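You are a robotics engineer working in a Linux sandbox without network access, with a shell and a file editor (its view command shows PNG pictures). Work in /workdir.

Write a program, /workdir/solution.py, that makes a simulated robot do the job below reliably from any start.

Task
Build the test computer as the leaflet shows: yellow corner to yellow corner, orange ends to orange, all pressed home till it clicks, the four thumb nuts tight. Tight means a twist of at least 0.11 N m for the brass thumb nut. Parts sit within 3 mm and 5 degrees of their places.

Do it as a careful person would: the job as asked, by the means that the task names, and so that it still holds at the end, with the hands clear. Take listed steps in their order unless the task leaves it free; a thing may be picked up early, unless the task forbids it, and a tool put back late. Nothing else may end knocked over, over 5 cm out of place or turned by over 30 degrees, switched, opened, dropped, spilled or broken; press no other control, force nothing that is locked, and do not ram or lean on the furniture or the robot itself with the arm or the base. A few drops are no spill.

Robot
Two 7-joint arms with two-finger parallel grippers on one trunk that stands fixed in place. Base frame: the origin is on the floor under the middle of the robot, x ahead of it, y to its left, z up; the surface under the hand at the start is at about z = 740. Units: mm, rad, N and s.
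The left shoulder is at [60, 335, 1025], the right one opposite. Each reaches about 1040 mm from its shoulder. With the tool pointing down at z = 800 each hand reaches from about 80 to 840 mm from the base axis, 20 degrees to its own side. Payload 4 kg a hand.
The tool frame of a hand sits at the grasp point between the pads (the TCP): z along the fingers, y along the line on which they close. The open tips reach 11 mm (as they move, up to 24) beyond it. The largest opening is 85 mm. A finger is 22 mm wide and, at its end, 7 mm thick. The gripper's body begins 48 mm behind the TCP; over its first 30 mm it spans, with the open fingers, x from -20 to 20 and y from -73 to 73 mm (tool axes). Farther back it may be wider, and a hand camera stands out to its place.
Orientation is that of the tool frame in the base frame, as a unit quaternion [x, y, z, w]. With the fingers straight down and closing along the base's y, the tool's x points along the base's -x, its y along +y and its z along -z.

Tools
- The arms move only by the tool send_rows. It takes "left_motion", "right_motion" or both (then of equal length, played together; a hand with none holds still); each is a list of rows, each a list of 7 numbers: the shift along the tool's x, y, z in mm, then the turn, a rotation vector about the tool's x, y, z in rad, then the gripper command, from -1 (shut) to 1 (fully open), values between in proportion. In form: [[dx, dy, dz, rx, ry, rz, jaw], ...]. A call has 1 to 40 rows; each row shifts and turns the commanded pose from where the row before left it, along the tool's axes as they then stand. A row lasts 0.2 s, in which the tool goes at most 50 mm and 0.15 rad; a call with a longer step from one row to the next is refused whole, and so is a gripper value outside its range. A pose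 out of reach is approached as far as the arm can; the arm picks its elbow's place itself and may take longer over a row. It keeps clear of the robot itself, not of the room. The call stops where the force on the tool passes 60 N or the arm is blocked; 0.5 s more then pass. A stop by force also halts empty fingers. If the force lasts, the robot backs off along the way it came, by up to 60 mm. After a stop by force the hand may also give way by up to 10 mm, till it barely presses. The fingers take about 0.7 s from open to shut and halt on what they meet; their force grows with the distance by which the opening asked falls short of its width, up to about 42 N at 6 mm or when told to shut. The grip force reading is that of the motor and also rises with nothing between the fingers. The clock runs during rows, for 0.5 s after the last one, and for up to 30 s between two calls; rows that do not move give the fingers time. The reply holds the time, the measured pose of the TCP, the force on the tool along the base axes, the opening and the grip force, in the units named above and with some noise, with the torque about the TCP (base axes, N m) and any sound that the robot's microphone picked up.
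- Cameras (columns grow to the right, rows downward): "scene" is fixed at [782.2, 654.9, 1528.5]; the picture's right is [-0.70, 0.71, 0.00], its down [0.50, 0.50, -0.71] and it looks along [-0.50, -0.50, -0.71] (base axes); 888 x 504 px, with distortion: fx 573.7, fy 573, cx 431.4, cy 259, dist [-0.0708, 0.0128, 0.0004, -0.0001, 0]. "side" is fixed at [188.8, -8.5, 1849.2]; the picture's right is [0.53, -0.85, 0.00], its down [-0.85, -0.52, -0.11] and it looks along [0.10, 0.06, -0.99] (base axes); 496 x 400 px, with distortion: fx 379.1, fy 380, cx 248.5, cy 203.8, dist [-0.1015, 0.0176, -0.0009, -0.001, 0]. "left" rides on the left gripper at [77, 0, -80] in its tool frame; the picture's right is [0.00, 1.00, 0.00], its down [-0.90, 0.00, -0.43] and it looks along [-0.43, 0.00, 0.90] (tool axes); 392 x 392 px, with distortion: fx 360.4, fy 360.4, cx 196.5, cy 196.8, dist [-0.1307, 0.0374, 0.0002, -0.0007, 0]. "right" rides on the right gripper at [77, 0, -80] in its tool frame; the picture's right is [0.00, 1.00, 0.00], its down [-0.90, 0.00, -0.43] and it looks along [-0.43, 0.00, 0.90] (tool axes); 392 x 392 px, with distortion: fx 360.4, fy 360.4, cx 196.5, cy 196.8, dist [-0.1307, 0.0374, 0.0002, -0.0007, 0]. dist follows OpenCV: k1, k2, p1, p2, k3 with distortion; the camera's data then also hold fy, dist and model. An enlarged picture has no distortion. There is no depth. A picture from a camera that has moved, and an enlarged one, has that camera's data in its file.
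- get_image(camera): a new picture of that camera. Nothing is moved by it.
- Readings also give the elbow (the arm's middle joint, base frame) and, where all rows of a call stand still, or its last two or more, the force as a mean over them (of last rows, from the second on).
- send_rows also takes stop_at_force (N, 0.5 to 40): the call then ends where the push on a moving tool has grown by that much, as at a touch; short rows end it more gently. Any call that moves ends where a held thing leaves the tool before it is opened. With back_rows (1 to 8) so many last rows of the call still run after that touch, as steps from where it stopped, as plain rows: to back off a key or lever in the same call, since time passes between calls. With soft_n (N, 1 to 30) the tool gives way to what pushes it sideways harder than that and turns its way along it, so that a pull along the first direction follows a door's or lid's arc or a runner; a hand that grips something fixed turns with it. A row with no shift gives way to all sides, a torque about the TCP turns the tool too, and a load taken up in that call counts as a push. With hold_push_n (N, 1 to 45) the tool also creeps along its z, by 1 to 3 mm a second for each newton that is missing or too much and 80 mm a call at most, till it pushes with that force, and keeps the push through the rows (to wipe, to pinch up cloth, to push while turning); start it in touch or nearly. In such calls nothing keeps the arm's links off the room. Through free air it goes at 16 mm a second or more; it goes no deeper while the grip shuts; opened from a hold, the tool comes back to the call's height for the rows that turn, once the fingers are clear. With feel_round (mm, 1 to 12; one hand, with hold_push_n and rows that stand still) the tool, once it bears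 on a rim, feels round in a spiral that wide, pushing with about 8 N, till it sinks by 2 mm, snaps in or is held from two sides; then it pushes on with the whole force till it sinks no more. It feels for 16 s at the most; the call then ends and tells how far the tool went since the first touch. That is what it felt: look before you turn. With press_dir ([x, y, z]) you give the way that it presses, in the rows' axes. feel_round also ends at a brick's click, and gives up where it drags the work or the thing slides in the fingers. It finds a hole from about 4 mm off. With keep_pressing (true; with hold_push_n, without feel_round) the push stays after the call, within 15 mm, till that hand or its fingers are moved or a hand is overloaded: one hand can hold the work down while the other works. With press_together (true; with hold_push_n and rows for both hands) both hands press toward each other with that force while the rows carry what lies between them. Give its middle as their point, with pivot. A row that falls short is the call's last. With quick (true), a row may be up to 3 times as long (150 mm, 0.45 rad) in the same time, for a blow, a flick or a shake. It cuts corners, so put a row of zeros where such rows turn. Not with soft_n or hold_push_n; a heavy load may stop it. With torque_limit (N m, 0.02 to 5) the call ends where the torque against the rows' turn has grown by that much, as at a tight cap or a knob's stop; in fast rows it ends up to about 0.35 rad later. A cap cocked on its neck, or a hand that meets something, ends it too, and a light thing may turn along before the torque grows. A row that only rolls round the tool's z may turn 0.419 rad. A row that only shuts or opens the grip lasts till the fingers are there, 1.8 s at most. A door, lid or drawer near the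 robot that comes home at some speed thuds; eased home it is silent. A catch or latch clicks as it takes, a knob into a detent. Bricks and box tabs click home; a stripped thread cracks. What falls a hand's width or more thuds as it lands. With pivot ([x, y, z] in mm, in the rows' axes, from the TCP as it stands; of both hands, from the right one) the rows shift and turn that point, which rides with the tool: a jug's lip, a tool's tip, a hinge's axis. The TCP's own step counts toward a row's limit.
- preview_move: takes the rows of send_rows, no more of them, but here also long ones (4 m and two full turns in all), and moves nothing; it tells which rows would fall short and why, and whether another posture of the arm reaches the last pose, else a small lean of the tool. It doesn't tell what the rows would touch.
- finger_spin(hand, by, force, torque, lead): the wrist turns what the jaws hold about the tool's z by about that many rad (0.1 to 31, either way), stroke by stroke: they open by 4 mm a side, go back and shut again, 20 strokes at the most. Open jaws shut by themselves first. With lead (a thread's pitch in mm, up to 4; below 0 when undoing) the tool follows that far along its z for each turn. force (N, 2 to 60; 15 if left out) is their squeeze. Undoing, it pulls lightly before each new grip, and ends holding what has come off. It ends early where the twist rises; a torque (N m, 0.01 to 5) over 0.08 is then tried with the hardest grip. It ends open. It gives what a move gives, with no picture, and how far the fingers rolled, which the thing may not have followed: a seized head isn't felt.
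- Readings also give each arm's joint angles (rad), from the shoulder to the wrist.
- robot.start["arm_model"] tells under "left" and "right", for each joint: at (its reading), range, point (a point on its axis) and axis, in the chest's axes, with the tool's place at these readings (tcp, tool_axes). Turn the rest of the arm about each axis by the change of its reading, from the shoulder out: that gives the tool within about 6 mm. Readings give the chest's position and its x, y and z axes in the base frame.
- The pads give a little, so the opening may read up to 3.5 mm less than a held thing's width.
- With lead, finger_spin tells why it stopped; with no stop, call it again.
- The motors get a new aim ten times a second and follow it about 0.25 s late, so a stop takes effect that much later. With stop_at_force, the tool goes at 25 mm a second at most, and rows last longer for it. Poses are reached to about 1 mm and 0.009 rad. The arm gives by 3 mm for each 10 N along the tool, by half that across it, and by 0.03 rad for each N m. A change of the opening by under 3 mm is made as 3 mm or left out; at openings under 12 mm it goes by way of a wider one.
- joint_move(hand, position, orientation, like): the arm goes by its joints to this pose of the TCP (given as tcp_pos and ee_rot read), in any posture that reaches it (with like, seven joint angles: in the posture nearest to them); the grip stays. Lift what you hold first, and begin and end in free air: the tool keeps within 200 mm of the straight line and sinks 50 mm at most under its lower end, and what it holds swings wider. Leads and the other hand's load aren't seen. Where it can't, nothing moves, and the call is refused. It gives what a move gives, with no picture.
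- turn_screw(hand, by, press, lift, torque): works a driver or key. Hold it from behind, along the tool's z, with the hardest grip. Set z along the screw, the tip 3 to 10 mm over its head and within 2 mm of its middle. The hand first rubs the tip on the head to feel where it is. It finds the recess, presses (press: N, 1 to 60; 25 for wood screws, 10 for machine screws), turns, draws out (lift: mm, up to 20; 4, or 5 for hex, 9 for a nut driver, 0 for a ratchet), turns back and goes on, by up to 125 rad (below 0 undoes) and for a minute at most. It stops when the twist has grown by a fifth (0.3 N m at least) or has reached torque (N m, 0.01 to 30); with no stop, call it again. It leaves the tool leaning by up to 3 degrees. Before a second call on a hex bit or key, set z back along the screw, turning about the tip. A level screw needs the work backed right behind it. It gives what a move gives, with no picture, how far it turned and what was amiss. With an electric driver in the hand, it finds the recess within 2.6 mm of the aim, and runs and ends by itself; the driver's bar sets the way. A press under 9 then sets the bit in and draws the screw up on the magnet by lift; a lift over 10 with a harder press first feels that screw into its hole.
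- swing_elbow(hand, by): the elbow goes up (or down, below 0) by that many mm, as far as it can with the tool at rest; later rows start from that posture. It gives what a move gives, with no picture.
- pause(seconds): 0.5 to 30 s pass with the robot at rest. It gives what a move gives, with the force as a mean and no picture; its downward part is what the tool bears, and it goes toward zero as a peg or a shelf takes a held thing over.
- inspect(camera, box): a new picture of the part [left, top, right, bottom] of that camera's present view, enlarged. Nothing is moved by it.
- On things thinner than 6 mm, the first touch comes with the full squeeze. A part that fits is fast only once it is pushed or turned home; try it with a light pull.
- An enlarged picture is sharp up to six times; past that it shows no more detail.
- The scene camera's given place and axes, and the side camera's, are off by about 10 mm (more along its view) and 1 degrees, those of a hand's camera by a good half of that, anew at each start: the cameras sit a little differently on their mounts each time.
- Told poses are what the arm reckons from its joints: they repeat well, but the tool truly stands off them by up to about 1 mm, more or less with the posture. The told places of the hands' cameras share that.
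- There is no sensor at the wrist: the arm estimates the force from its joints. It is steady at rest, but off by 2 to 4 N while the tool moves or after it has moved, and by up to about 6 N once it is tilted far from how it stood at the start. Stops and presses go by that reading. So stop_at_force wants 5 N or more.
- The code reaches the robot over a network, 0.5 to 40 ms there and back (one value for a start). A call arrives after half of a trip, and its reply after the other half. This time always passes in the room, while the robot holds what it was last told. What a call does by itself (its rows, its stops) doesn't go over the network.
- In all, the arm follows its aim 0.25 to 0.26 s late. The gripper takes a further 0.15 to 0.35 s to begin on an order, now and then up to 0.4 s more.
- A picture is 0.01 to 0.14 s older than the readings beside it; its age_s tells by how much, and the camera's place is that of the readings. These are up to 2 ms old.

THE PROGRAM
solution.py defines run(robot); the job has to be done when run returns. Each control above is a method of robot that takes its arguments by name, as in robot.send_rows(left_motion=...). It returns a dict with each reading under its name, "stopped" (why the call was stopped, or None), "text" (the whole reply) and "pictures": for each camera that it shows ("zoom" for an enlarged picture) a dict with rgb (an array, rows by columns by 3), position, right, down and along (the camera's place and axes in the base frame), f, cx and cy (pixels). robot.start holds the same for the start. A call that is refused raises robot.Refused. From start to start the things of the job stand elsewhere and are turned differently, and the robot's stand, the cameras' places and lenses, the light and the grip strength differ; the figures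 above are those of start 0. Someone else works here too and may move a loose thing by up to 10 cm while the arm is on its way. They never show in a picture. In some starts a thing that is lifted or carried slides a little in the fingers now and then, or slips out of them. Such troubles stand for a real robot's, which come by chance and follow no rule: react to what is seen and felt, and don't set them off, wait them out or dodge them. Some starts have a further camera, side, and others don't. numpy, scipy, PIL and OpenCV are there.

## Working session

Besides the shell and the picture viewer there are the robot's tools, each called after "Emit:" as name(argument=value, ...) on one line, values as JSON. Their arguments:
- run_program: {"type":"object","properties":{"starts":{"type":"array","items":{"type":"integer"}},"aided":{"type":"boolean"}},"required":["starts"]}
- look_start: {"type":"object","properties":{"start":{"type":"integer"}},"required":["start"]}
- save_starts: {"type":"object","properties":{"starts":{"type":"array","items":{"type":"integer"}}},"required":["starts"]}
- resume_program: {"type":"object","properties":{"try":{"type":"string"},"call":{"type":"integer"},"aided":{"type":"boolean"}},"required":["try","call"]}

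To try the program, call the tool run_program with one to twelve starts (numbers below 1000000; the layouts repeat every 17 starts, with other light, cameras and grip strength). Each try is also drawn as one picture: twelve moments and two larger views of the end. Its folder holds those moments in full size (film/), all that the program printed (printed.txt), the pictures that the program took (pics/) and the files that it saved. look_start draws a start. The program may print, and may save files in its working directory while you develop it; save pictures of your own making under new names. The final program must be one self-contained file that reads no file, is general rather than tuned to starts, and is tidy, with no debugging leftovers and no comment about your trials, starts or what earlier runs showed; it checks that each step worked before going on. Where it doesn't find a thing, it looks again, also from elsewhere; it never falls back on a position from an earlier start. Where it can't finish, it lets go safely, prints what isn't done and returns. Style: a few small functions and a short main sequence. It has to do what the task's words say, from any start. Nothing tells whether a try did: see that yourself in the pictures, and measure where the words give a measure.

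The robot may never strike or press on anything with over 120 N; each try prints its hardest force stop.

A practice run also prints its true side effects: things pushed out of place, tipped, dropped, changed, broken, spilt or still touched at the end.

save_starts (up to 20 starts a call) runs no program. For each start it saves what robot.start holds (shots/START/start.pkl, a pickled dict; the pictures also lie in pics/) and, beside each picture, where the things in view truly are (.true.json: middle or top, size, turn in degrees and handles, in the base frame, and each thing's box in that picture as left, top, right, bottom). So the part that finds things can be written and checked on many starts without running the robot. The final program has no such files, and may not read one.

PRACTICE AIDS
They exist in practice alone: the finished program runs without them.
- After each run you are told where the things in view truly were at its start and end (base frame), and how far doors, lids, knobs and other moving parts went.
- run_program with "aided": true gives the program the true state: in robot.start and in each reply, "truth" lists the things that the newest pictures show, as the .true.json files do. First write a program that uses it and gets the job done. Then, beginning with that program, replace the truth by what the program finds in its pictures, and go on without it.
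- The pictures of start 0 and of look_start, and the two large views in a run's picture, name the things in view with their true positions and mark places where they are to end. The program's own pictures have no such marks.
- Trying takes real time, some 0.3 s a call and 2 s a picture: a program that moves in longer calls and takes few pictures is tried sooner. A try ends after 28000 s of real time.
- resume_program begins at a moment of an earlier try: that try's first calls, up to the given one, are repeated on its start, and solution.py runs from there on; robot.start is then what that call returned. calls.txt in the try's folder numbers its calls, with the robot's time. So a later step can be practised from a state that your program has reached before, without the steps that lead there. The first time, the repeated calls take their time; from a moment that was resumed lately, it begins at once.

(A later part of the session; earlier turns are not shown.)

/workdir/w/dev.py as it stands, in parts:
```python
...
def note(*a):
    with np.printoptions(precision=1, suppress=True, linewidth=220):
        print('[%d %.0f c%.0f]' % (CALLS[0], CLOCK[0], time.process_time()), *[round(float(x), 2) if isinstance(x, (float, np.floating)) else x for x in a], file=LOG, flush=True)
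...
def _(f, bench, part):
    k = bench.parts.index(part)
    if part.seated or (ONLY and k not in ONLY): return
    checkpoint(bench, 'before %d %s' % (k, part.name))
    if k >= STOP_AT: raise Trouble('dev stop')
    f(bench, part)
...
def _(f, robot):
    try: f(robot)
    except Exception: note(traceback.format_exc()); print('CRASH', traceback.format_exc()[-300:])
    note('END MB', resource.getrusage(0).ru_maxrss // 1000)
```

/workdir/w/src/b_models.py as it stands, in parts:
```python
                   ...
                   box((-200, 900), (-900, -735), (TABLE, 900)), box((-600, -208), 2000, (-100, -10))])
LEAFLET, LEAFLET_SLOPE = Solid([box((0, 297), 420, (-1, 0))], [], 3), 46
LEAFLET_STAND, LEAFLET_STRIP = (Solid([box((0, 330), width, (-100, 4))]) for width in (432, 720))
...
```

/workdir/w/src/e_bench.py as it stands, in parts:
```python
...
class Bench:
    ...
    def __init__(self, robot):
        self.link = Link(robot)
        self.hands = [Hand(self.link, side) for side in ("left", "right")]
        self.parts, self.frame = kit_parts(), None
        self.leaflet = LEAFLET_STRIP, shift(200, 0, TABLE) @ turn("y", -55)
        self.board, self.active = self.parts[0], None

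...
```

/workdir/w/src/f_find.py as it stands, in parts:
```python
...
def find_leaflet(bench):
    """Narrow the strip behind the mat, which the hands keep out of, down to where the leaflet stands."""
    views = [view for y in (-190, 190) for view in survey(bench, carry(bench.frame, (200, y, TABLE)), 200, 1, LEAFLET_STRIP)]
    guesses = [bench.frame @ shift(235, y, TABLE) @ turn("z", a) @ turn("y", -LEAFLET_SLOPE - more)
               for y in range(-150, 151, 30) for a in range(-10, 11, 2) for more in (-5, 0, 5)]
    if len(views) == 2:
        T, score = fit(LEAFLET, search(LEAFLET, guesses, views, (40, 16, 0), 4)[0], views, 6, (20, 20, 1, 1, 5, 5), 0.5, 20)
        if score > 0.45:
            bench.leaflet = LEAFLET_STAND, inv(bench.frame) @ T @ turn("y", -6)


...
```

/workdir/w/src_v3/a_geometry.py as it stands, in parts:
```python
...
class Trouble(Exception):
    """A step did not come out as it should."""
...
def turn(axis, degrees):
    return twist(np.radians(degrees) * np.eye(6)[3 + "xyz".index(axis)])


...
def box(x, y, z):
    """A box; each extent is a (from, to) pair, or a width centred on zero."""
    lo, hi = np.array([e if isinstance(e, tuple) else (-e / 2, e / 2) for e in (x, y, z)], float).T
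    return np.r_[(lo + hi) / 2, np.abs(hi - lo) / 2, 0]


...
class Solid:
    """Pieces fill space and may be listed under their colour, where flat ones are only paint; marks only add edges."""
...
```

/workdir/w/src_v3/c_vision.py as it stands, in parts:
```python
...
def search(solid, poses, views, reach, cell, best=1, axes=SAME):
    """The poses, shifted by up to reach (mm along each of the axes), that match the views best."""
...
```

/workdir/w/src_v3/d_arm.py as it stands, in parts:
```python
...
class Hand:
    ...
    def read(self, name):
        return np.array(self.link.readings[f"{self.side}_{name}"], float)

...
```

Emit:
run_program(starts=[18,23,27])

```text
start 18: the program ran to its end; ended at 265 s after 216 calls; force stops 0; side effects: none; picture: runs/023_start18/film.png
truly, at the start (base frame, mm): green mainboard middle [458.0, 285.0, 782.0], turned -90.0 degrees; processor middle [340.0, -190.0, 767.0], turned -90.0 degrees; brass thumb nut middle [318.0, 377.0, 758.0], turned 158.0 degrees; brass thumb nut middle [280.0, 293.0, 758.0], turned -161.0 degrees; brass thumb nut middle [217.0, 295.0, 748.0], turned 90.0 degrees; brass thumb nut middle [252.0, 201.0, 758.0], turned -69.0 degrees; socket frame middle [336.0, -272.0, 764.0], turned -90.0 degrees; chipset heat sink middle [336.0, -355.0, 765.0], turned -90.0 degrees; wireless module middle [260.0, -126.0, 755.0], turned 142.0 degrees; security module middle [270.0, -245.0, 769.0], turned -90.0 degrees; beeper module middle [230.0, -220.0, 751.0], turned 147.0 degrees; boot stick middle [270.0, -355.0, 778.0], turned -90.0 degrees; white memory module middle [443.0, -336.0, 769.0], turned -90.0 degrees; white memory module middle [443.0, -384.0, 769.0], turned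 -90.0 degrees; tower cooler middle [517.0, -197.0, 792.0], turned 177.0 degrees; cooler fan middle [453.0, -278.0, 792.0], turned -90.0 degrees
truly, at the end (base frame, mm): green mainboard middle [458.0, 285.0, 782.0], turned -90.0 degrees; processor middle [340.0, -190.0, 767.0], turned -90.0 degrees; brass thumb nut middle [318.0, 377.0, 758.0], turned 158.0 degrees; brass thumb nut middle [280.0, 293.0, 758.0], turned -161.0 degrees; brass thumb nut middle [217.0, 295.0, 748.0], turned 90.0 degrees; brass thumb nut middle [252.0, 201.0, 758.0], turned -69.0 degrees; socket frame middle [336.0, -272.0, 764.0], turned -90.0 degrees; chipset heat sink middle [336.0, -355.0, 765.0], turned -90.0 degrees; wireless module middle [260.0, -126.0, 755.0], turned 142.0 degrees; security module middle [270.0, -245.0, 769.0], turned -90.0 degrees; beeper module middle [230.0, -220.0, 751.0], turned 147.0 degrees; boot stick middle [270.0, -355.0, 778.0], turned -90.0 degrees; white memory module middle [443.0, -336.0, 769.0], turned -90.0 degrees; white memory module middle [443.0, -384.0, 769.0], turned -90.0 degrees; tower cooler middle [517.0, -197.0, 792.0], turned 177.0 degrees; cooler fan middle [453.0, -278.0, 792.0], turned -90.0 degrees
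Stopped: dev stop. Not mounted: mainboard, thumb nut, thumb nut, thumb nut, processor, socket frame, chipset heat sink, wireless module, security module, beeper module, boot stick, memory module, memory module, tower cooler, cooler fan, video card, thumb nut.

start 23: the program ran to its end; ended at 212 s after 190 calls; force stops 0; side effects: none; picture: runs/023_start23/film.png
truly, at the start (base frame, mm): green mainboard middle [458.0, 235.0, 782.0], turned -90.0 degrees; processor middle [340.0, -240.0, 767.0], turned -90.0 degrees; brass thumb nut middle [323.0, 299.0, 758.0], turned 79.0 degrees; brass thumb nut middle [239.0, 219.0, 758.0], turned 13.0 degrees; brass thumb nut middle [255.0, 284.0, 758.0], turned 90.0 degrees; brass thumb nut middle [213.0, 51.0, 748.0], turned 91.0 degrees; socket frame middle [336.0, -322.0, 764.0], turned -90.0 degrees; chipset heat sink middle [256.0, -126.0, 760.0], turned -52.0 degrees; wireless module middle [228.0, -393.0, 751.0], turned -7.0 degrees; security module middle [270.0, -295.0, 769.0], turned -90.0 degrees; beeper module middle [256.0, -445.0, 757.0], turned 13.0 degrees; boot stick middle [270.0, -405.0, 778.0], turned -90.0 degrees; white memory module middle [443.0, -386.0, 769.0], turned -90.0 degrees; white memory module middle [443.0, -434.0, 769.0], turned -90.0 degrees; tower cooler middle [453.0, -245.0, 808.0], turned -90.0 degrees; cooler fan middle [453.0, -328.0, 792.0], turned -90.0 degrees
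truly, at the end (base frame, mm): green mainboard middle [458.0, 235.0, 782.0], turned -90.0 degrees; processor middle [340.0, -240.0, 767.0], turned -90.0 degrees; brass thumb nut middle [323.0, 299.0, 758.0], turned 79.0 degrees; brass thumb nut middle [239.0, 219.0, 758.0], turned 13.0 degrees; brass thumb nut middle [255.0, 284.0, 758.0], turned 90.0 degrees; brass thumb nut middle [213.0, 51.0, 748.0], turned 91.0 degrees; socket frame middle [336.0, -322.0, 764.0], turned -90.0 degrees; chipset heat sink middle [256.0, -126.0, 760.0], turned -52.0 degrees; wireless module middle [228.0, -393.0, 751.0], turned -7.0 degrees; security module middle [270.0, -295.0, 769.0], turned -90.0 degrees; beeper module middle [256.0, -445.0, 757.0], turned 13.0 degrees; boot stick middle [270.0, -405.0, 778.0], turned -90.0 degrees; white memory module middle [443.0, -386.0, 769.0], turned -90.0 degrees; white memory module middle [443.0, -434.0, 769.0], turned -90.0 degrees; tower cooler middle [453.0, -245.0, 808.0], turned -90.0 degrees; cooler fan middle [453.0, -328.0, 792.0], turned -90.0 degrees
Stopped: dev stop. Not mounted: mainboard, thumb nut, thumb nut, thumb nut, processor, socket frame, chipset heat sink, wireless module, security module, beeper module, boot stick, memory module, memory module, tower cooler, cooler fan, video card, thumb nut.

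start 27: the program ran to its end; ended at 231 s after 197 calls; force stops 0; side effects: none; picture: runs/023_start27/film.png
truly, at the start (base frame, mm): green mainboard middle [458.0, 285.0, 782.0], turned -90.0 degrees; processor middle [340.0, -190.0, 767.0], turned -90.0 degrees; brass thumb nut middle [247.0, 390.0, 758.0], turned -48.0 degrees; brass thumb nut middle [336.0, 301.0, 758.0], turned 37.0 degrees; brass thumb nut middle [337.0, 384.0, 758.0], turned -83.0 degrees; brass thumb nut middle [247.0, 4.0, 758.0], turned -67.0 degrees; socket frame middle [336.0, -272.0, 764.0], turned -90.0 degrees; chipset heat sink middle [304.0, -397.0, 760.0], turned 176.0 degrees; wireless module middle [355.0, -415.0, 751.0], turned -91.0 degrees; security module middle [270.0, -245.0, 769.0], turned -90.0 degrees; beeper module middle [269.0, -131.0, 757.0], turned 39.0 degrees; boot stick middle [270.0, -355.0, 778.0], turned -90.0 degrees; white memory module middle [443.0, -336.0, 769.0], turned -90.0 degrees; white memory module middle [443.0, -384.0, 769.0], turned -90.0 degrees; tower cooler middle [453.0, -195.0, 808.0], turned -90.0 degrees; cooler fan middle [453.0, -278.0, 792.0], turned -90.0 degrees
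truly, at the end (base frame, mm): green mainboard middle [458.0, 285.0, 782.0], turned -90.0 degrees; processor middle [340.0, -190.0, 767.0], turned -90.0 degrees; brass thumb nut middle [247.0, 390.0, 758.0], turned -48.0 degrees; brass thumb nut middle [336.0, 301.0, 758.0], turned 37.0 degrees; brass thumb nut middle [337.0, 384.0, 758.0], turned -83.0 degrees; brass thumb nut middle [247.0, 4.0, 758.0], turned -67.0 degrees; socket frame middle [336.0, -272.0, 764.0], turned -90.0 degrees; chipset heat sink middle [304.0, -397.0, 760.0], turned 176.0 degrees; wireless module middle [355.0, -415.0, 751.0], turned -91.0 degrees; security module middle [270.0, -245.0, 769.0], turned -90.0 degrees; beeper module middle [269.0, -131.0, 757.0], turned 39.0 degrees; boot stick middle [270.0, -355.0, 778.0], turned -90.0 degrees; white memory module middle [443.0, -336.0, 769.0], turned -90.0 degrees; white memory module middle [443.0, -384.0, 769.0], turned -90.0 degrees; tower cooler middle [453.0, -195.0, 808.0], turned -90.0 degrees; cooler fan middle [453.0, -278.0, 792.0], turned -90.0 degrees
Stopped: dev stop. Not mounted: mainboard, thumb nut, thumb nut, thumb nut, processor, socket frame, chipset heat sink, wireless module, security module, beeper module, boot stick, memory module, memory module, tower cooler, cooler fan, video card, thumb nut.
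```

```bash
cd /workdir; cat runs/023_start18/log.txt | cut -c1-200; grep -v -E "confirm.*\[" runs/023_start23/log.txt runs/023_start27/log.txt -h | cut -c1-200
```

```text
[3 3 c3] mount left [ -7.    2.1 -13.7   0.2   0.1  -0.4] 0.54
[6 5 c3] mount right [ 2.7 -1.9 -7.9  0.2 -0.   0. ] 0.58
[18 18 c5] kit [398.1  16.9 777.5   0.    0.   -0.2]
[26 31 c6] leaflet LEAFLET_STAND [237.5 -26.5 -41.5] [  3.7 -48.7   0.2] 0.6
[33 42 c7] confirm mainboard [-0.4  0.6  0.   0.1 -0.1  0. ] 0.63
[40 51 c8] confirm memory module [ 1.6  2.   0.1  3.6 -0.   0.1] 0.8
[46 57 c8] confirm memory module [1.5 2.  0.1 3.5 0.1 0.1] 0.8
[52 64 c9] confirm tower cooler LOST 0.14
[58 70 c10] confirm cooler fan [ 1.6  0.7  0.  -0.1 -0.1  0. ] 0.59
[64 76 c10] confirm video card LOST 0.19
[76 88 c21]   recognise tower cooler black 1224 [ 104. -243.] 3 views 0.42 [  75.8 -211.1  -21.3] tilt 36 mid [ 516.9 -196.7  792.6]
[89 115 c26]   recognise video card blue 7490 [ 206. -290.] 3 views 0.69 [ 161.9 -274.9   -5.6] tilt 100 mid [ 597.9 -279.2  756.9]
[95 126 c26] confirm processor [ 0.7  0.4  0.1  0.3  0.2 -0. ] 0.64
[101 131 c27] confirm socket frame [1.2 0.2 0.1 0.2 0.2 0. ] 0.68
[107 136 c27] confirm chipset heat sink [ 1.6  0.   0.1 -0.   0.8  0.1] 0.57
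[113 143 c28] confirm wireless module LOST 0.23
[119 148 c28] confirm security module [ 2.1 -0.   0.   0.3 -2.1  0.8] 0.46
[125 153 c28] confirm beeper module LOST 0.12
[131 159 c29] confirm boot stick [ 1.   0.2  0.   0.   0.  -0. ] 0.66
[143 171 c31]   recognise beeper module black 214 [-169. -238.] 3 views 0.6 [-158.7 -233.4  -19.8] tilt 125 mid [ 230.1 -220.3  751. ]
[153 183 c32]   recognise thumb nut gold 145 [-147. -149.] 3 views 0.14 [-151.8 -155.7  -30.8] tilt 59 mid [ 249.6 -133.6  750.3]
[153 183 c36]   recognise wireless module gold 145 [-147. -149.] 3 views 0.59 [-147.8 -155.9  -22.5] tilt 91 mid [ 260.  -125.4  754.7]
[184 224 c38]   recognise thumb nut gold 60 [-86. 360.] 3 views 0.72 [-81.  360.  -26.9] tilt 1 mid [318.2 377.2 757.5]
[196 238 c40]   recognise thumb nut gold 225 [-122.  274.] 3 views 0.67 [-119.   275.8  -27.3] tilt 1 mid [279.9 293.1 757.2]
[205 248 c41]   recognise thumb nut gold 220 [-151.  178.] 3 views 0.64 [-146.6  183.6  -27.2] tilt 1 mid [252.2 201.1 757.2]
[214 258 c45]   recognise thumb nut gold 141 [-185.  279.] 3 views 0.41 [-174.7  277.9  -30.3] tilt 90 mid [217.3 295.3 747.2]
[214 258 c45] STOCK []
[215 263 c45] CHECKPOINT before 0 mainboard call 215 MB 231
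[215 263 c45]   TROUBLE _ dev stop
[216 265 c45] END MB 231
[3 3 c3] mount left [ 0.   0.2 14.1  0.4 -0.1  0.3] 0.48
[6 5 c3] mount right [  0.    3.7 -10.7  -0.4  -0.2   0.2] 0.57
[17 16 c5] kit [398.5 -33.3 778.3  -0.   -0.    0.1]
[23 25 c5] leaflet LEAFLET_STAND [243.4  65.2 -48.3] [ -8.1 -63.8   0.4] 0.75
[81 86 c12] confirm chipset heat sink LOST 0.12
[87 92 c12] confirm wireless module LOST 0.31
[99 103 c13] confirm beeper module LOST 0.15
[117 120 c15]   recognise thumb nut gold 99 [-172. -346.] 3 views 0.15 [-178.1 -347.3  -29.4] tilt 119 mid [ 227.4 -381.2  745.6]
[117 120 c17]   recognise wireless module gold 99 [-172. -346.] 3 views 0.67 [-170.5 -342.9  -26.5] tilt 93 mid [ 227.1 -393.2  751.1]
[126 132 c19]   recognise beeper module black 81 [-148. -409.] 3 views 0.61 [-141.9 -423.   -21.5] tilt 90 mid [ 254.9 -445.3  756.8]
[138 146 c21]   recognise chipset heat sink blue 1110 [-145.  -90.] 3 views 0.77 [-143.2  -92.9  -27.1] tilt 0 mid [ 255.6 -126.6  760.2]
[161 175 c23]   recognise thumb nut gold 275 [-76. 340.] 3 views 0.65 [-75.2 332.2 -28.1] tilt 1 mid [322.4 298.7 757.2]
[170 185 c25]   recognise thumb nut gold 237 [-164.  257.] 3 views 0.67 [-158.4  252.5  -27.9] tilt 0 mid [239.4 218.8 757.5]
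[179 195 c28]   recognise thumb nut gold 200 [-188.   83.] 3 views 0.46 [-178.3   83.8  -30.2] tilt 90 mid [213.   50.1 748.2]
[188 207 c29]   recognise thumb nut gold 143 [-146.  321.] 3 views 0.63 [-142.4  317.1  -27.4] tilt 1 mid [255.3 283.5 758. ]
[188 207 c30] STOCK []
[189 210 c30] CHECKPOINT before 0 mainboard call 189 MB 256
[189 210 c30]   TROUBLE _ dev stop
[190 212 c30] END MB 256
[3 3 c3] mount left [-3.7  0.5 -1.5  0.4 -0.2 -0.2] 0.53
[6 5 c3] mount right [ 4.4 -2.5  3.6 -0.4 -0.3 -0.1] 0.54
[20 22 c5] kit [398.3  17.3 777.9  -0.   -0.    0. ]
[28 34 c6] leaflet LEAFLET_STAND [247.3  52.6 -47.5] [ -4.6 -63.1  -0.7] 0.66
[84 97 c12] confirm chipset heat sink LOST 0.1
[90 103 c13] confirm wireless module LOST 0.25
[102 114 c14] confirm beeper module LOST 0.12
[120 132 c18]   recognise chipset heat sink blue 1116 [ -95. -419.] 3 views 0.75 [ -93.3 -414.5  -26.7] tilt 0 mid [ 305.3 -397.4  760.2]
[130 146 c20]   recognise beeper module black 91 [-132. -138.] 3 views 0.6 [-122.  -156.2  -21.5] tilt 90 mid [ 269.  -129.9  756.3]
[139 157 c22]   recognise wireless module gold 51 [ -28. -434.] 3 views 0.62 [ -26.2 -432.2  -27. ] tilt 90 mid [ 355.7 -414.9  751. ]
[151 175 c23]   recognise thumb nut gold 267 [-154.   -4.] 3 views 0.64 [-150.6  -12.4  -26.9] tilt 1 mid [247.6   4.7 758. ]
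[174 205 c25]   recognise thumb nut gold 284 [-60. 291.] 3 views 0.65 [-61.3 284.2 -26.1] tilt 1 mid [336.8 301.5 758.8]
[186 218 c27]   recognise thumb nut gold 250 [-61. 367.] 3 views 0.64 [-61.  366.8 -27.1] tilt 1 mid [337.  384.  757.8]
[195 227 c28]   recognise thumb nut gold 225 [-156.  373.] 3 views 0.6 [-151.1  373.1  -27. ] tilt 1 mid [246.9 390.2 757.8]
[195 227 c28] STOCK []
[196 229 c28] CHECKPOINT before 0 mainboard call 196 MB 257
[196 229 c28]   TROUBLE _ dev stop
[197 231 c28] END MB 257
```

```bash
cd /workdir; cat > w/ed.py <<'EOF'
def sub(p,*pairs):
    p='/workdir/w/src/'+p if '/' not in p else p; s=open(p).read()
    for a,b in pairs:
        assert s.count(a)>=1,(p,a); s=s.replace(a,b)
    open(p,'w').write(s)
def redef(p,name,new):
    import re
    p='/workdir/w/src/'+p; s=open(p).read()
    m=re.search(r'^( *)(def|class) %s\b'%name,s,re.M); ind=m.group(1)
    e=re.search(r'\n\n+(?=%s\S)'%(' {0,%d}'%len(ind)),s[m.start():])
    end=m.start()+e.start()+1 if e else len(s)
    open(p,'w').write(s[:m.start()]+new+s[end:])
EOF
python3 - <<'EOF'
exec(open('/workdir/w/ed.py').read())
sub('b_models.py',('LEAFLET, LEAFLET_SLOPE = Solid([box((0, 297), 420, (-1, 0))], [], 3), 46','LEAFLET = Solid([box((0, 297), 420, (-1, 0))], [], 3)'))
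sub('f_find.py',('turn("y", -LEAFLET_SLOPE - more)','turn("y", -slope)'),('for more in (-5, 0, 5)]','for slope in range(40, 71, 5)]'),('(20, 20, 1, 1, 5, 5), 0.5, 20)','(20, 20, 3, 1, 5, 5), 0.5, 20)'))
sub('e_bench.py',('turn("y", -55)','turn("y", -66)'))
sub('/workdir/w/dev.py',("raise Trouble('dev stop')","raise SystemExit"),("    except Exception: note(","    except SystemExit: pass\n    except Exception: note("))
EOF
w/build.sh 'STOP_AT=0'
```

```text
(no output)
```

Emit:
run_program(starts=[17,19,20,21,22,24,25])

```text
start 17: the program ran to its end; ended at 277 s after 215 calls; force stops 0; side effects: none; picture: runs/024_start17/film.png
truly, at the start (base frame, mm): green mainboard middle [458.0, 385.0, 782.0], turned -90.0 degrees; processor middle [340.0, -90.0, 767.0], turned -90.0 degrees; brass thumb nut middle [396.0, 513.0, 758.0], turned -24.0 degrees; brass thumb nut middle [254.0, 494.0, 758.0], turned 117.0 degrees; brass thumb nut middle [313.0, 381.0, 758.0], turned -80.0 degrees; brass thumb nut middle [263.0, 126.0, 758.0], turned 103.0 degrees; socket frame middle [336.0, -172.0, 764.0], turned -90.0 degrees; chipset heat sink middle [290.0, -301.0, 757.0], turned -140.0 degrees; wireless module middle [249.0, 21.0, 755.0], turned -122.0 degrees; security module middle [270.0, -145.0, 769.0], turned -90.0 degrees; beeper module middle [338.0, -299.0, 757.0], turned 58.0 degrees; boot stick middle [270.0, -255.0, 778.0], turned -90.0 degrees; white memory module middle [443.0, -236.0, 769.0], turned -90.0 degrees; white memory module middle [443.0, -284.0, 769.0], turned -90.0 degrees; tower cooler middle [453.0, -95.0, 808.0], turned -90.0 degrees; cooler fan middle [596.0, -192.0, 781.0], turned 178.0 degrees
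truly, at the end (base frame, mm): green mainboard middle [458.0, 385.0, 782.0], turned -90.0 degrees; processor middle [340.0, -90.0, 767.0], turned -90.0 degrees; brass thumb nut middle [396.0, 513.0, 758.0], turned -24.0 degrees; brass thumb nut middle [254.0, 494.0, 758.0], turned 117.0 degrees; brass thumb nut middle [313.0, 381.0, 758.0], turned -80.0 degrees; brass thumb nut middle [263.0, 126.0, 758.0], turned 103.0 degrees; socket frame middle [336.0, -172.0, 764.0], turned -90.0 degrees; chipset heat sink middle [290.0, -301.0, 757.0], turned -140.0 degrees; wireless module middle [249.0, 21.0, 755.0], turned -122.0 degrees; security module middle [270.0, -145.0, 769.0], turned -90.0 degrees; beeper module middle [338.0, -299.0, 757.0], turned 58.0 degrees; boot stick middle [270.0, -255.0, 778.0], turned -90.0 degrees; white memory module middle [443.0, -236.0, 769.0], turned -90.0 degrees; white memory module middle [443.0, -284.0, 769.0], turned -90.0 degrees; tower cooler middle [453.0, -95.0, 808.0], turned -90.0 degrees; cooler fan middle [596.0, -192.0, 781.0], turned 178.0 degrees

start 19: the program ran to its end; ended at 247 s after 205 calls; force stops 0; side effects: none; picture: runs/024_start19/film.png
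truly, at the start (base frame, mm): green mainboard middle [458.0, 285.0, 782.0], turned -90.0 degrees; processor middle [340.0, -190.0, 767.0], turned -90.0 degrees; brass thumb nut middle [261.0, 256.0, 758.0], turned -29.0 degrees; brass thumb nut middle [329.0, 339.0, 758.0], turned -132.0 degrees; brass thumb nut middle [339.0, 271.0, 758.0], turned -52.0 degrees; brass thumb nut middle [313.0, 231.0, 758.0], turned -104.0 degrees; socket frame middle [336.0, -272.0, 764.0], turned -90.0 degrees; chipset heat sink middle [338.0, -382.0, 761.0], turned 137.0 degrees; wireless module middle [239.0, -166.0, 755.0], turned -157.0 degrees; security module middle [270.0, -245.0, 769.0], turned -90.0 degrees; beeper module middle [221.0, -261.0, 746.0], turned 0.0 degrees; boot stick middle [270.0, -355.0, 778.0], turned -90.0 degrees; white memory module middle [443.0, -336.0, 769.0], turned -90.0 degrees; white memory module middle [443.0, -384.0, 769.0], turned -90.0 degrees; tower cooler middle [445.0, -201.0, 785.0], turned -91.0 degrees; cooler fan middle [453.0, -278.0, 792.0], turned -90.0 degrees
truly, at the end (base frame, mm): green mainboard middle [458.0, 285.0, 782.0], turned -90.0 degrees; processor middle [340.0, -190.0, 767.0], turned -90.0 degrees; brass thumb nut middle [261.0, 256.0, 758.0], turned -29.0 degrees; brass thumb nut middle [329.0, 339.0, 758.0], turned -132.0 degrees; brass thumb nut middle [339.0, 271.0, 758.0], turned -52.0 degrees; brass thumb nut middle [313.0, 231.0, 758.0], turned -104.0 degrees; socket frame middle [336.0, -272.0, 764.0], turned -90.0 degrees; chipset heat sink middle [338.0, -382.0, 761.0], turned 137.0 degrees; wireless module middle [239.0, -166.0, 755.0], turned -157.0 degrees; security module middle [270.0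, -245.0, 769.0], turned -90.0 degrees; beeper module middle [221.0, -261.0, 746.0], turned 0.0 degrees; boot stick middle [270.0, -355.0, 778.0], turned -90.0 degrees; white memory module middle [443.0, -336.0, 769.0], turned -90.0 degrees; white memory module middle [443.0, -384.0, 769.0], turned -90.0 degrees; tower cooler middle [445.0, -201.0, 785.0], turned -91.0 degrees; cooler fan middle [453.0, -278.0, 792.0], turned -90.0 degrees

start 20: the program ran to its end; ended at 262 s after 203 calls; force stops 0; side effects: none; picture: runs/024_start20/film.png
truly, at the start (base frame, mm): green mainboard middle [458.0, 385.0, 782.0], turned -90.0 degrees; processor middle [340.0, -90.0, 767.0], turned -90.0 degrees; brass thumb nut middle [328.0, 348.0, 758.0], turned 90.0 degrees; brass thumb nut middle [240.0, 451.0, 758.0], turned -89.0 degrees; brass thumb nut middle [306.0, 400.0, 758.0], turned -73.0 degrees; brass thumb nut middle [217.0, 65.0, 748.0], turned 93.0 degrees; socket frame middle [336.0, -172.0, 764.0], turned -90.0 degrees; chipset heat sink middle [338.0, -308.0, 755.0], turned -76.0 degrees; wireless module middle [229.0, -233.0, 751.0], turned 1.0 degrees; security module middle [270.0, -145.0, 769.0], turned -90.0 degrees; beeper module middle [262.0, -179.0, 757.0], turned -97.0 degrees; boot stick middle [270.0, -255.0, 778.0], turned -90.0 degrees; white memory module middle [443.0, -236.0, 769.0], turned -90.0 degrees; white memory module middle [443.0, -284.0, 769.0], turned -90.0 degrees; tower cooler middle [453.0, -95.0, 808.0], turned -90.0 degrees; cooler fan middle [453.0, -178.0, 792.0], turned -90.0 degrees
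truly, at the end (base frame, mm): green mainboard middle [458.0, 385.0, 782.0], turned -90.0 degrees; processor middle [340.0, -90.0, 767.0], turned -90.0 degrees; brass thumb nut middle [328.0, 348.0, 758.0], turned 90.0 degrees; brass thumb nut middle [240.0, 451.0, 758.0], turned -89.0 degrees; brass thumb nut middle [306.0, 400.0, 758.0], turned -73.0 degrees; brass thumb nut middle [217.0, 65.0, 748.0], turned 93.0 degrees; socket frame middle [336.0, -172.0, 764.0], turned -90.0 degrees; chipset heat sink middle [338.0, -308.0, 755.0], turned -76.0 degrees; wireless module middle [229.0, -233.0, 751.0], turned 1.0 degrees; security module middle [270.0, -145.0, 769.0], turned -90.0 degrees; beeper module middle [262.0, -179.0, 757.0], turned -97.0 degrees; boot stick middle [270.0, -255.0, 778.0], turned -90.0 degrees; white memory module middle [443.0, -236.0, 769.0], turned -90.0 degrees; white memory module middle [443.0, -284.0, 769.0], turned -90.0 degrees; tower cooler middle [437.0, -52.0, 793.0], turned -90.0 degrees; cooler fan middle [453.0, -178.0, 792.0], turned -90.0 degrees

start 21: the program ran to its end; ended at 250 s after 204 calls; force stops 0; side effects: none; picture: runs/024_start21/film.png
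truly, at the start (base frame, mm): green mainboard middle [458.0, 235.0, 782.0], turned -90.0 degrees; processor middle [340.0, -240.0, 767.0], turned -90.0 degrees; brass thumb nut middle [229.0, 271.0, 747.0], turned -26.0 degrees; brass thumb nut middle [267.0, 240.0, 758.0], turned 163.0 degrees; brass thumb nut middle [328.0, 244.0, 758.0], turned -15.0 degrees; brass thumb nut middle [255.0, 142.0, 758.0], turned 139.0 degrees; socket frame middle [336.0, -322.0, 764.0], turned -90.0 degrees; chipset heat sink middle [307.0, -407.0, 761.0], turned -114.0 degrees; wireless module middle [247.0, -258.0, 755.0], turned 26.0 degrees; security module middle [270.0, -295.0, 769.0], turned -90.0 degrees; beeper module middle [292.0, -201.0, 757.0], turned 91.0 degrees; boot stick middle [270.0, -405.0, 778.0], turned -90.0 degrees; white memory module middle [443.0, -386.0, 769.0], turned -90.0 degrees; white memory module middle [443.0, -434.0, 769.0], turned -90.0 degrees; tower cooler middle [453.0, -245.0, 808.0], turned -90.0 degrees; cooler fan middle [453.0, -328.0, 792.0], turned -90.0 degrees
truly, at the end (base frame, mm): green mainboard middle [458.0, 235.0, 782.0], turned -90.0 degrees; processor middle [340.0, -240.0, 767.0], turned -90.0 degrees; brass thumb nut middle [229.0, 271.0, 747.0], turned -26.0 degrees; brass thumb nut middle [267.0, 240.0, 758.0], turned 163.0 degrees; brass thumb nut middle [328.0, 244.0, 758.0], turned -15.0 degrees; brass thumb nut middle [255.0, 142.0, 758.0], turned 139.0 degrees; socket frame middle [336.0, -322.0, 764.0], turned -90.0 degrees; chipset heat sink middle [307.0, -407.0, 761.0], turned -114.0 degrees; wireless module middle [247.0, -258.0, 755.0], turned 26.0 degrees; security module middle [270.0, -295.0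, 769.0], turned -90.0 degrees; beeper module middle [292.0, -201.0, 757.0], turned 91.0 degrees; boot stick middle [270.0, -405.0, 778.0], turned -90.0 degrees; white memory module middle [443.0, -386.0, 769.0], turned -90.0 degrees; white memory module middle [443.0, -434.0, 769.0], turned -90.0 degrees; tower cooler middle [453.0, -245.0, 808.0], turned -90.0 degrees; cooler fan middle [453.0, -328.0, 792.0], turned -90.0 degrees

start 22: the program ran to its end; ended at 240 s after 202 calls; force stops 0; side effects: none; picture: runs/024_start22/film.png
truly, at the start (base frame, mm): green mainboard middle [458.0, 235.0, 782.0], turned -90.0 degrees; processor middle [340.0, -240.0, 767.0], turned -90.0 degrees; brass thumb nut middle [320.0, 327.0, 758.0], turned -63.0 degrees; brass thumb nut middle [223.0, 222.0, 748.0], turned 86.0 degrees; brass thumb nut middle [278.0, 226.0, 758.0], turned -90.0 degrees; brass thumb nut middle [326.0, 143.0, 758.0], turned 149.0 degrees; socket frame middle [336.0, -322.0, 764.0], turned -90.0 degrees; chipset heat sink middle [264.0, -472.0, 751.0], turned -150.0 degrees; wireless module middle [244.0, -334.0, 755.0], turned 9.0 degrees; security module middle [270.0, -295.0, 769.0], turned -90.0 degrees; beeper module middle [228.0, -118.0, 746.0], turned -98.0 degrees; boot stick middle [270.0, -405.0, 778.0], turned -90.0 degrees; white memory module middle [443.0, -386.0, 769.0], turned -90.0 degrees; white memory module middle [443.0, -434.0, 769.0], turned -90.0 degrees; tower cooler middle [453.0, -245.0, 808.0], turned -90.0 degrees; cooler fan middle [453.0, -328.0, 792.0], turned -90.0 degrees
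truly, at the end (base frame, mm): green mainboard middle [458.0, 235.0, 782.0], turned -90.0 degrees; processor middle [340.0, -240.0, 767.0], turned -90.0 degrees; brass thumb nut middle [320.0, 327.0, 758.0], turned -63.0 degrees; brass thumb nut middle [223.0, 222.0, 748.0], turned 86.0 degrees; brass thumb nut middle [278.0, 226.0, 758.0], turned -90.0 degrees; brass thumb nut middle [326.0, 143.0, 758.0], turned 149.0 degrees; socket frame middle [336.0, -322.0, 764.0], turned -90.0 degrees; chipset heat sink middle [264.0, -472.0, 751.0], turned -150.0 degrees; wireless module middle [244.0, -334.0, 755.0], turned 9.0 degrees; security module middle [270.0, -295.0, 769.0], turned -90.0 degrees; beeper module middle [228.0, -118.0, 746.0], turned -98.0 degrees; boot stick middle [270.0, -405.0, 778.0], turned -90.0 degrees; white memory module middle [443.0, -386.0, 769.0], turned -90.0 degrees; white memory module middle [443.0, -434.0, 769.0], turned -90.0 degrees; tower cooler middle [453.0, -245.0, 808.0], turned -90.0 degrees; cooler fan middle [453.0, -328.0, 792.0], turned -90.0 degrees

start 24: the program ran to its end; ended at 222 s after 193 calls; force stops 0; side effects: none; picture: runs/024_start24/film.png
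truly, at the start (base frame, mm): green mainboard middle [458.0, 285.0, 782.0], turned -90.0 degrees; processor middle [340.0, -190.0, 767.0], turned -90.0 degrees; brass thumb nut middle [307.0, 391.0, 758.0], turned -117.0 degrees; brass thumb nut middle [256.0, 279.0, 758.0], turned -122.0 degrees; brass thumb nut middle [270.0, 414.0, 758.0], turned 170.0 degrees; brass thumb nut middle [298.0, 200.0, 758.0], turned -90.0 degrees; socket frame middle [336.0, -272.0, 764.0], turned -90.0 degrees; chipset heat sink middle [304.0, -356.0, 760.0], turned -108.0 degrees; wireless module middle [226.0, -142.0, 751.0], turned 117.0 degrees; security module middle [270.0, -245.0, 769.0], turned -90.0 degrees; beeper module middle [224.0, -302.0, 752.0], turned 177.0 degrees; boot stick middle [270.0, -355.0, 778.0], turned -90.0 degrees; white memory module middle [443.0, -336.0, 769.0], turned -90.0 degrees; white memory module middle [443.0, -384.0, 769.0], turned -90.0 degrees; tower cooler middle [453.0, -195.0, 808.0], turned -90.0 degrees; cooler fan middle [453.0, -278.0, 792.0], turned -90.0 degrees
truly, at the end (base frame, mm): green mainboard middle [458.0, 285.0, 782.0], turned -90.0 degrees; processor middle [340.0, -190.0, 767.0], turned -90.0 degrees; brass thumb nut middle [307.0, 391.0, 758.0], turned -117.0 degrees; brass thumb nut middle [256.0, 279.0, 758.0], turned -122.0 degrees; brass thumb nut middle [270.0, 414.0, 758.0], turned 170.0 degrees; brass thumb nut middle [298.0, 200.0, 758.0], turned -90.0 degrees; socket frame middle [336.0, -272.0, 764.0], turned -90.0 degrees; chipset heat sink middle [304.0, -356.0, 760.0], turned -108.0 degrees; wireless module middle [226.0, -142.0, 751.0], turned 117.0 degrees; security module middle [270.0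, -245.0, 769.0], turned -90.0 degrees; beeper module middle [224.0, -302.0, 752.0], turned 177.0 degrees; boot stick middle [270.0, -355.0, 778.0], turned -90.0 degrees; white memory module middle [443.0, -336.0, 769.0], turned -90.0 degrees; white memory module middle [443.0, -384.0, 769.0], turned -90.0 degrees; tower cooler middle [453.0, -195.0, 808.0], turned -90.0 degrees; cooler fan middle [453.0, -278.0, 792.0], turned -90.0 degrees

start 25: the program ran to its end; ended at 227 s after 194 calls; force stops 0; side effects: none; picture: runs/024_start25/film.png
truly, at the start (base frame, mm): green mainboard middle [458.0, 285.0, 782.0], turned -90.0 degrees; processor middle [340.0, -190.0, 767.0], turned -90.0 degrees; brass thumb nut middle [327.0, 407.0, 758.0], turned 108.0 degrees; brass thumb nut middle [397.0, 425.0, 748.0], turned -28.0 degrees; brass thumb nut middle [316.0, 312.0, 758.0], turned 26.0 degrees; brass thumb nut middle [576.0, 54.0, 758.0], turned 133.0 degrees; socket frame middle [336.0, -272.0, 764.0], turned -90.0 degrees; chipset heat sink middle [336.0, -355.0, 765.0], turned -90.0 degrees; wireless module middle [234.0, -89.0, 754.0], turned -42.0 degrees; security module middle [270.0, -245.0, 769.0], turned -90.0 degrees; beeper module middle [239.0, -333.0, 757.0], turned -33.0 degrees; boot stick middle [270.0, -355.0, 778.0], turned -90.0 degrees; white memory module middle [443.0, -336.0, 769.0], turned -90.0 degrees; white memory module middle [443.0, -384.0, 769.0], turned -90.0 degrees; tower cooler middle [453.0, -195.0, 808.0], turned -90.0 degrees; cooler fan middle [453.0, -278.0, 792.0], turned -90.0 degrees
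truly, at the end (base frame, mm): green mainboard middle [458.0, 285.0, 782.0], turned -90.0 degrees; processor middle [340.0, -190.0, 767.0], turned -90.0 degrees; brass thumb nut middle [327.0, 407.0, 758.0], turned 108.0 degrees; brass thumb nut middle [397.0, 425.0, 748.0], turned -28.0 degrees; brass thumb nut middle [316.0, 312.0, 758.0], turned 26.0 degrees; brass thumb nut middle [576.0, 54.0, 758.0], turned 133.0 degrees; socket frame middle [336.0, -272.0, 764.0], turned -90.0 degrees; chipset heat sink middle [336.0, -355.0, 765.0], turned -90.0 degrees; wireless module middle [234.0, -89.0, 754.0], turned -42.0 degrees; security module middle [270.0, -245.0, 769.0], turned -90.0 degrees; beeper module middle [239.0, -333.0, 757.0], turned -33.0 degrees; boot stick middle [270.0, -355.0, 778.0], turned -90.0 degrees; white memory module middle [443.0, -336.0, 769.0], turned -90.0 degrees; white memory module middle [443.0, -384.0, 769.0], turned -90.0 degrees; tower cooler middle [453.0, -195.0, 808.0], turned -90.0 degrees; cooler fan middle [453.0, -278.0, 792.0], turned -90.0 degrees
```

```bash
cd /workdir; for d in runs/024_*; do echo "== $d"; grep -v -E "confirm.*\[.*\] 0\.[5-9]|LOST 0.[012]|CHECKP|END|mount.* 0\.[5-9]|thumb nut gold.* 0.1[0-9]* " $d/log.txt | sed -E 's/recognise //; s/mid .*//' | cut -c1-130; done
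```

```text
== runs/024_start17
[21 28 c6] kit [398.2 116.7 778.2  -0.    0.   -0. ]
[29 40 c7] leaflet LEAFLET_STAND [242.   22.6 -37.9] [  5.  -66.2   0.8] 0.88
[85 112 c19]   cooler fan orange 884 [ 234. -299.] 3 views 0.6 [ 197.9 -308.9  -39.1] tilt 0 
[139 172 c26]   chipset heat sink blue 1073 [-109. -423.] 3 views 0.71 [-108.2 -415.8  -28.9] tilt 15 
[148 186 c29]   wireless module gold 192 [-139.  -97.] 3 views 0.62 [-134.5 -104.7  -22.9] tilt 91 
[157 199 c33]   beeper module black 92 [ -66. -417.] 3 views 0.59 [ -50.4 -422.2  -21.4] tilt 91 
[169 216 c35]   thumb nut gold 226 [-137.   16.] 3 views 0.62 [-134.8    9.   -27.3] tilt 1 
[181 230 c35]   TROUBLE travel the other arm is in the way
[193 246 c39]   thumb nut gold 263 [-85. 269.] 3 views 0.57 [-85.3 264.2 -27.6] tilt 1 
[205 262 c43]   thumb nut gold 315 [  1. 399.] 3 views 0.6 [ -2.5 396.4 -27.8] tilt 0 
[214 275 c44]   thumb nut gold 218 [-148.  379.] 3 views 0.6 [-144.3  377.   -27.6] tilt 1 
[214 275 c44] STOCK []
== runs/024_start19
[21 27 c6] kit [398.2  17.3 778.   -0.    0.    0.1]
[27 36 c6] leaflet LEAFLET_STAND [225.4 -80.1 -40.2] [  4.8 -67.4  -0.8] 0.5
[76 89 c24]   tower cooler orange 335 [  80. -192.] 3 views 0.47 [  50.3 -163.8   22.5] tilt 90 
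[100 124 c26] confirm wireless module LOST 0.3
[130 152 c31]   chipset heat sink blue 1146 [ -60. -405.] 3 views 0.69 [ -59.5 -396.6  -25. ] tilt 16 
[139 164 c37]   wireless module gold 165 [-156. -192.] 3 views 0.6 [-153.3 -198.5  -23.3] tilt 90 
[148 178 c42]   beeper module black 86 [-176. -279.] 3 views 0.58 [-178.1 -266.5  -33. ] tilt 89 
[174 212 c45]   thumb nut gold 290 [-56. 259.] 3 views 0.69 [-59.  254.  -27.2] tilt 0 
[183 221 c46]   thumb nut gold 279 [-84. 217.] 3 views 0.65 [-84.8 213.6 -27.2] tilt 1 
[192 231 c48]   thumb nut gold 245 [-138.  243.] 3 views 0.62 [-136.7  238.6  -27.2] tilt 1 
[204 244 c49]   thumb nut gold 249 [-70. 321.] 3 views 0.67 [-68.9 321.6 -27.4] tilt 1 
[204 244 c49] STOCK []
== runs/024_start20
[20 30 c6] kit [397.8 118.  778.2   0.    0.    0.1]
[27 40 c6] leaflet LEAFLET_STAND [ 221.4 -121.2  -34.5] [  2.1 -67.5  -1.1] 0.61
[126 149 c19]   chipset heat sink blue 833 [ -61. -427.] 3 views 0.77 [ -60.4 -420.6  -30.7] tilt 32 
[135 160 c24]   beeper module black 133 [-135. -297.] 3 views 0.52 [-148.3 -294.7  -22. ] tilt 89 
[144 173 c28]   thumb nut gold 94 [-171. -337.] 3 views 0.21 [-172.  -338.4  -28.4] tilt 123 
[144 173 c30]   wireless module gold 94 [-171. -337.] 3 views 0.65 [-170.  -333.   -28.3] tilt 89 
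[156 192 c35]   thumb nut gold 232 [-183.  -51.] 3 views 0.43 [-174.1  -51.4  -30.7] tilt 90 
[182 228 c39]   thumb nut gold 313 [-162.  343.] 3 views 0.54 [-157.3  331.4  -26.4] tilt 2 
[192 244 c43]   thumb nut gold 271 [-93. 290.] 3 views 0.56 [-91.3 280.7 -25.9] tilt 2 
[202 259 c45]   thumb nut gold 259 [-70. 235.] 3 views 0.64 [-69.6 229.5 -26.2] tilt 1 
[202 259 c45] STOCK []
== runs/024_start21
[18 24 c6] kit [397.6 -32.7 777.5   0.    0.   -0.1]
[24 33 c6] leaflet LEAFLET_STAND [226.    5.1 -38.4] [  0.3 -66.3  -0.3] 0.83
[52 65 c10] confirm tower cooler [-0.5  0.5  0.1  0.2  0.2  0. ] 0.49
[77 93 c22]   video card black 5203 [ 201. -327.] 3 views 0.49 [ 241.1 -325.8  -32.8] tilt 84 
[131 157 c29]   chipset heat sink blue 1128 [ -94. -378.] 3 views 0.69 [ -88.  -374.8  -25.1] tilt 21 
[141 170 c33]   beeper module black 109 [-112. -163.] 3 views 0.53 [ -94.8 -168.3  -21.1] tilt 90 
[150 182 c38]   thumb nut gold 109 [-160. -209.] 3 views 0.23 [-156.2 -221.6  -31.7] tilt 72 
[150 182 c39]   wireless module gold 109 [-160. -209.] 3 views 0.65 [-159.1 -210.2  -22.3] tilt 90 
[176 217 c42]   thumb nut gold 254 [-172.  306.] 3 views 0.67 [-170.3  303.3  -38.5] tilt 1 
[185 226 c43]   thumb nut gold 246 [-72. 283.] 3 views 0.62 [-70.9 276.8 -27.1] tilt 1 
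[194 236 c47]   thumb nut gold 234 [-136.  279.] 3 views 0.56 [-131.7  273.1  -26.8] tilt 0 
[203 248 c48]   thumb nut gold 209 [-148.  176.] 3 views 0.64 [-143.3  174.8  -26.8] tilt 1 
[203 248 c48] STOCK []
== runs/024_start22
[25 30 c7] kit [398.4 -32.5 778.2  -0.   -0.    0.1]
[32 39 c7] leaflet LEAFLET_STAND [225.7 120.  -38.4] [ -0.8 -66.   -2.3] 0.65
[127 142 c19]   chipset heat sink blue 1071 [-136. -442.] 3 views 0.76 [-136.4 -435.8  -33.2] tilt 32 
[137 154 c22]   wireless module gold 111 [-160. -285.] 3 views 0.62 [-157.7 -284.   -23.7] tilt 90 
[149 170 c27]   beeper module black 210 [-168.  -83.] 3 views 0.57 [-171.6  -97.1  -32.7] tilt 90 
[164 189 c28]   TROUBLE travel the other arm is in the way
[167 192 c28]   TROUBLE travel the other arm is in the way
[171 200 c29]   thumb nut gold 234 [-122.  266.] 3 views 0.66 [-119.4  259.3  -27.8] tilt 1 
[180 210 c31]   thumb nut gold 234 [-72. 178.] 3 views 0.63 [-71.9 176.  -27.7] tilt 1 
[189 222 c35]   thumb nut gold 229 [-176.  257.] 3 views 0.42 [-167.9  254.5  -30.4] tilt 90 
[201 238 c37]   thumb nut gold 214 [-78. 361.] 3 views 0.65 [-77.4 359.9 -27.7] tilt 1 
[201 238 c37] STOCK []
== runs/024_start24
[18 20 c5] kit [398.2  16.4 778.   -0.    0.    0. ]
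[24 29 c6] leaflet LEAFLET_STRIP [200.    0.  -38.2] [  0. -66.   0.] 0.39
[87 100 c13] confirm wireless module LOST 0.3
[117 129 c18]   chipset heat sink blue 996 [ -94. -376.] 3 views 0.66 [ -93.8 -372.4  -27.2] tilt 0 
[127 141 c22]   beeper module black 99 [-175. -318.] 3 views 0.58 [-175.  -318.   -15.1] tilt 180 
[136 154 c25]   wireless module gold 67 [-184. -165.] 3 views 0.73 [-185.5 -166.1  -33. ] tilt 71 
[162 186 c28]   thumb nut gold 227 [-146.  270.] 3 views 0.65 [-141.6  262.7  -26.9] tilt 1 
[171 196 c29]   thumb nut gold 225 [-102.  187.] 3 views 0.64 [-99.2 183.3 -27.6] tilt 1 
[183 210 c31]   thumb nut gold 239 [-131.  401.] 3 views 0.67 [-127.2  397.9  -27.5] tilt 1 
[192 220 c32]   thumb nut gold 228 [-92. 377.] 3 views 0.65 [-90.1 374.8 -27.4] tilt 1 
[192 220 c32] STOCK []
== runs/024_start25
[24 27 c6] kit [398.4  17.3 778.4   0.   -0.   -0.1]
[30 35 c6] leaflet LEAFLET_STAND [224.2  31.7 -30.3] [  3.5 -42.4   0.3] 0.78
[123 136 c20]   beeper module black 113 [-160. -348.] 3 views 0.56 [-165.4 -359.8  -21.7] tilt 89 
[135 152 c23]   wireless module gold 130 [-159.  -93.] 3 views 0.62 [-155.2  -93.6  -19.7] tilt 106 
[157 181 c25]   thumb nut gold 256 [177.  45.] 3 views 0.6 [177.3  37.1 -27.1] tilt 2 
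[172 197 c27]   thumb nut gold 248 [-81. 397.] 3 views 0.64 [-72.4 389.7 -27.7] tilt 1 
[181 208 c32]   thumb nut gold 175 [ -0. 410.] 3 views 0.47 [ -5.8 402.5 -34.2] tilt 60 
[193 225 c33]   thumb nut gold 245 [-82. 296.] 3 views 0.66 [-82.9 295.1 -27.7] tilt 1 
[193 225 c33] STOCK []
```

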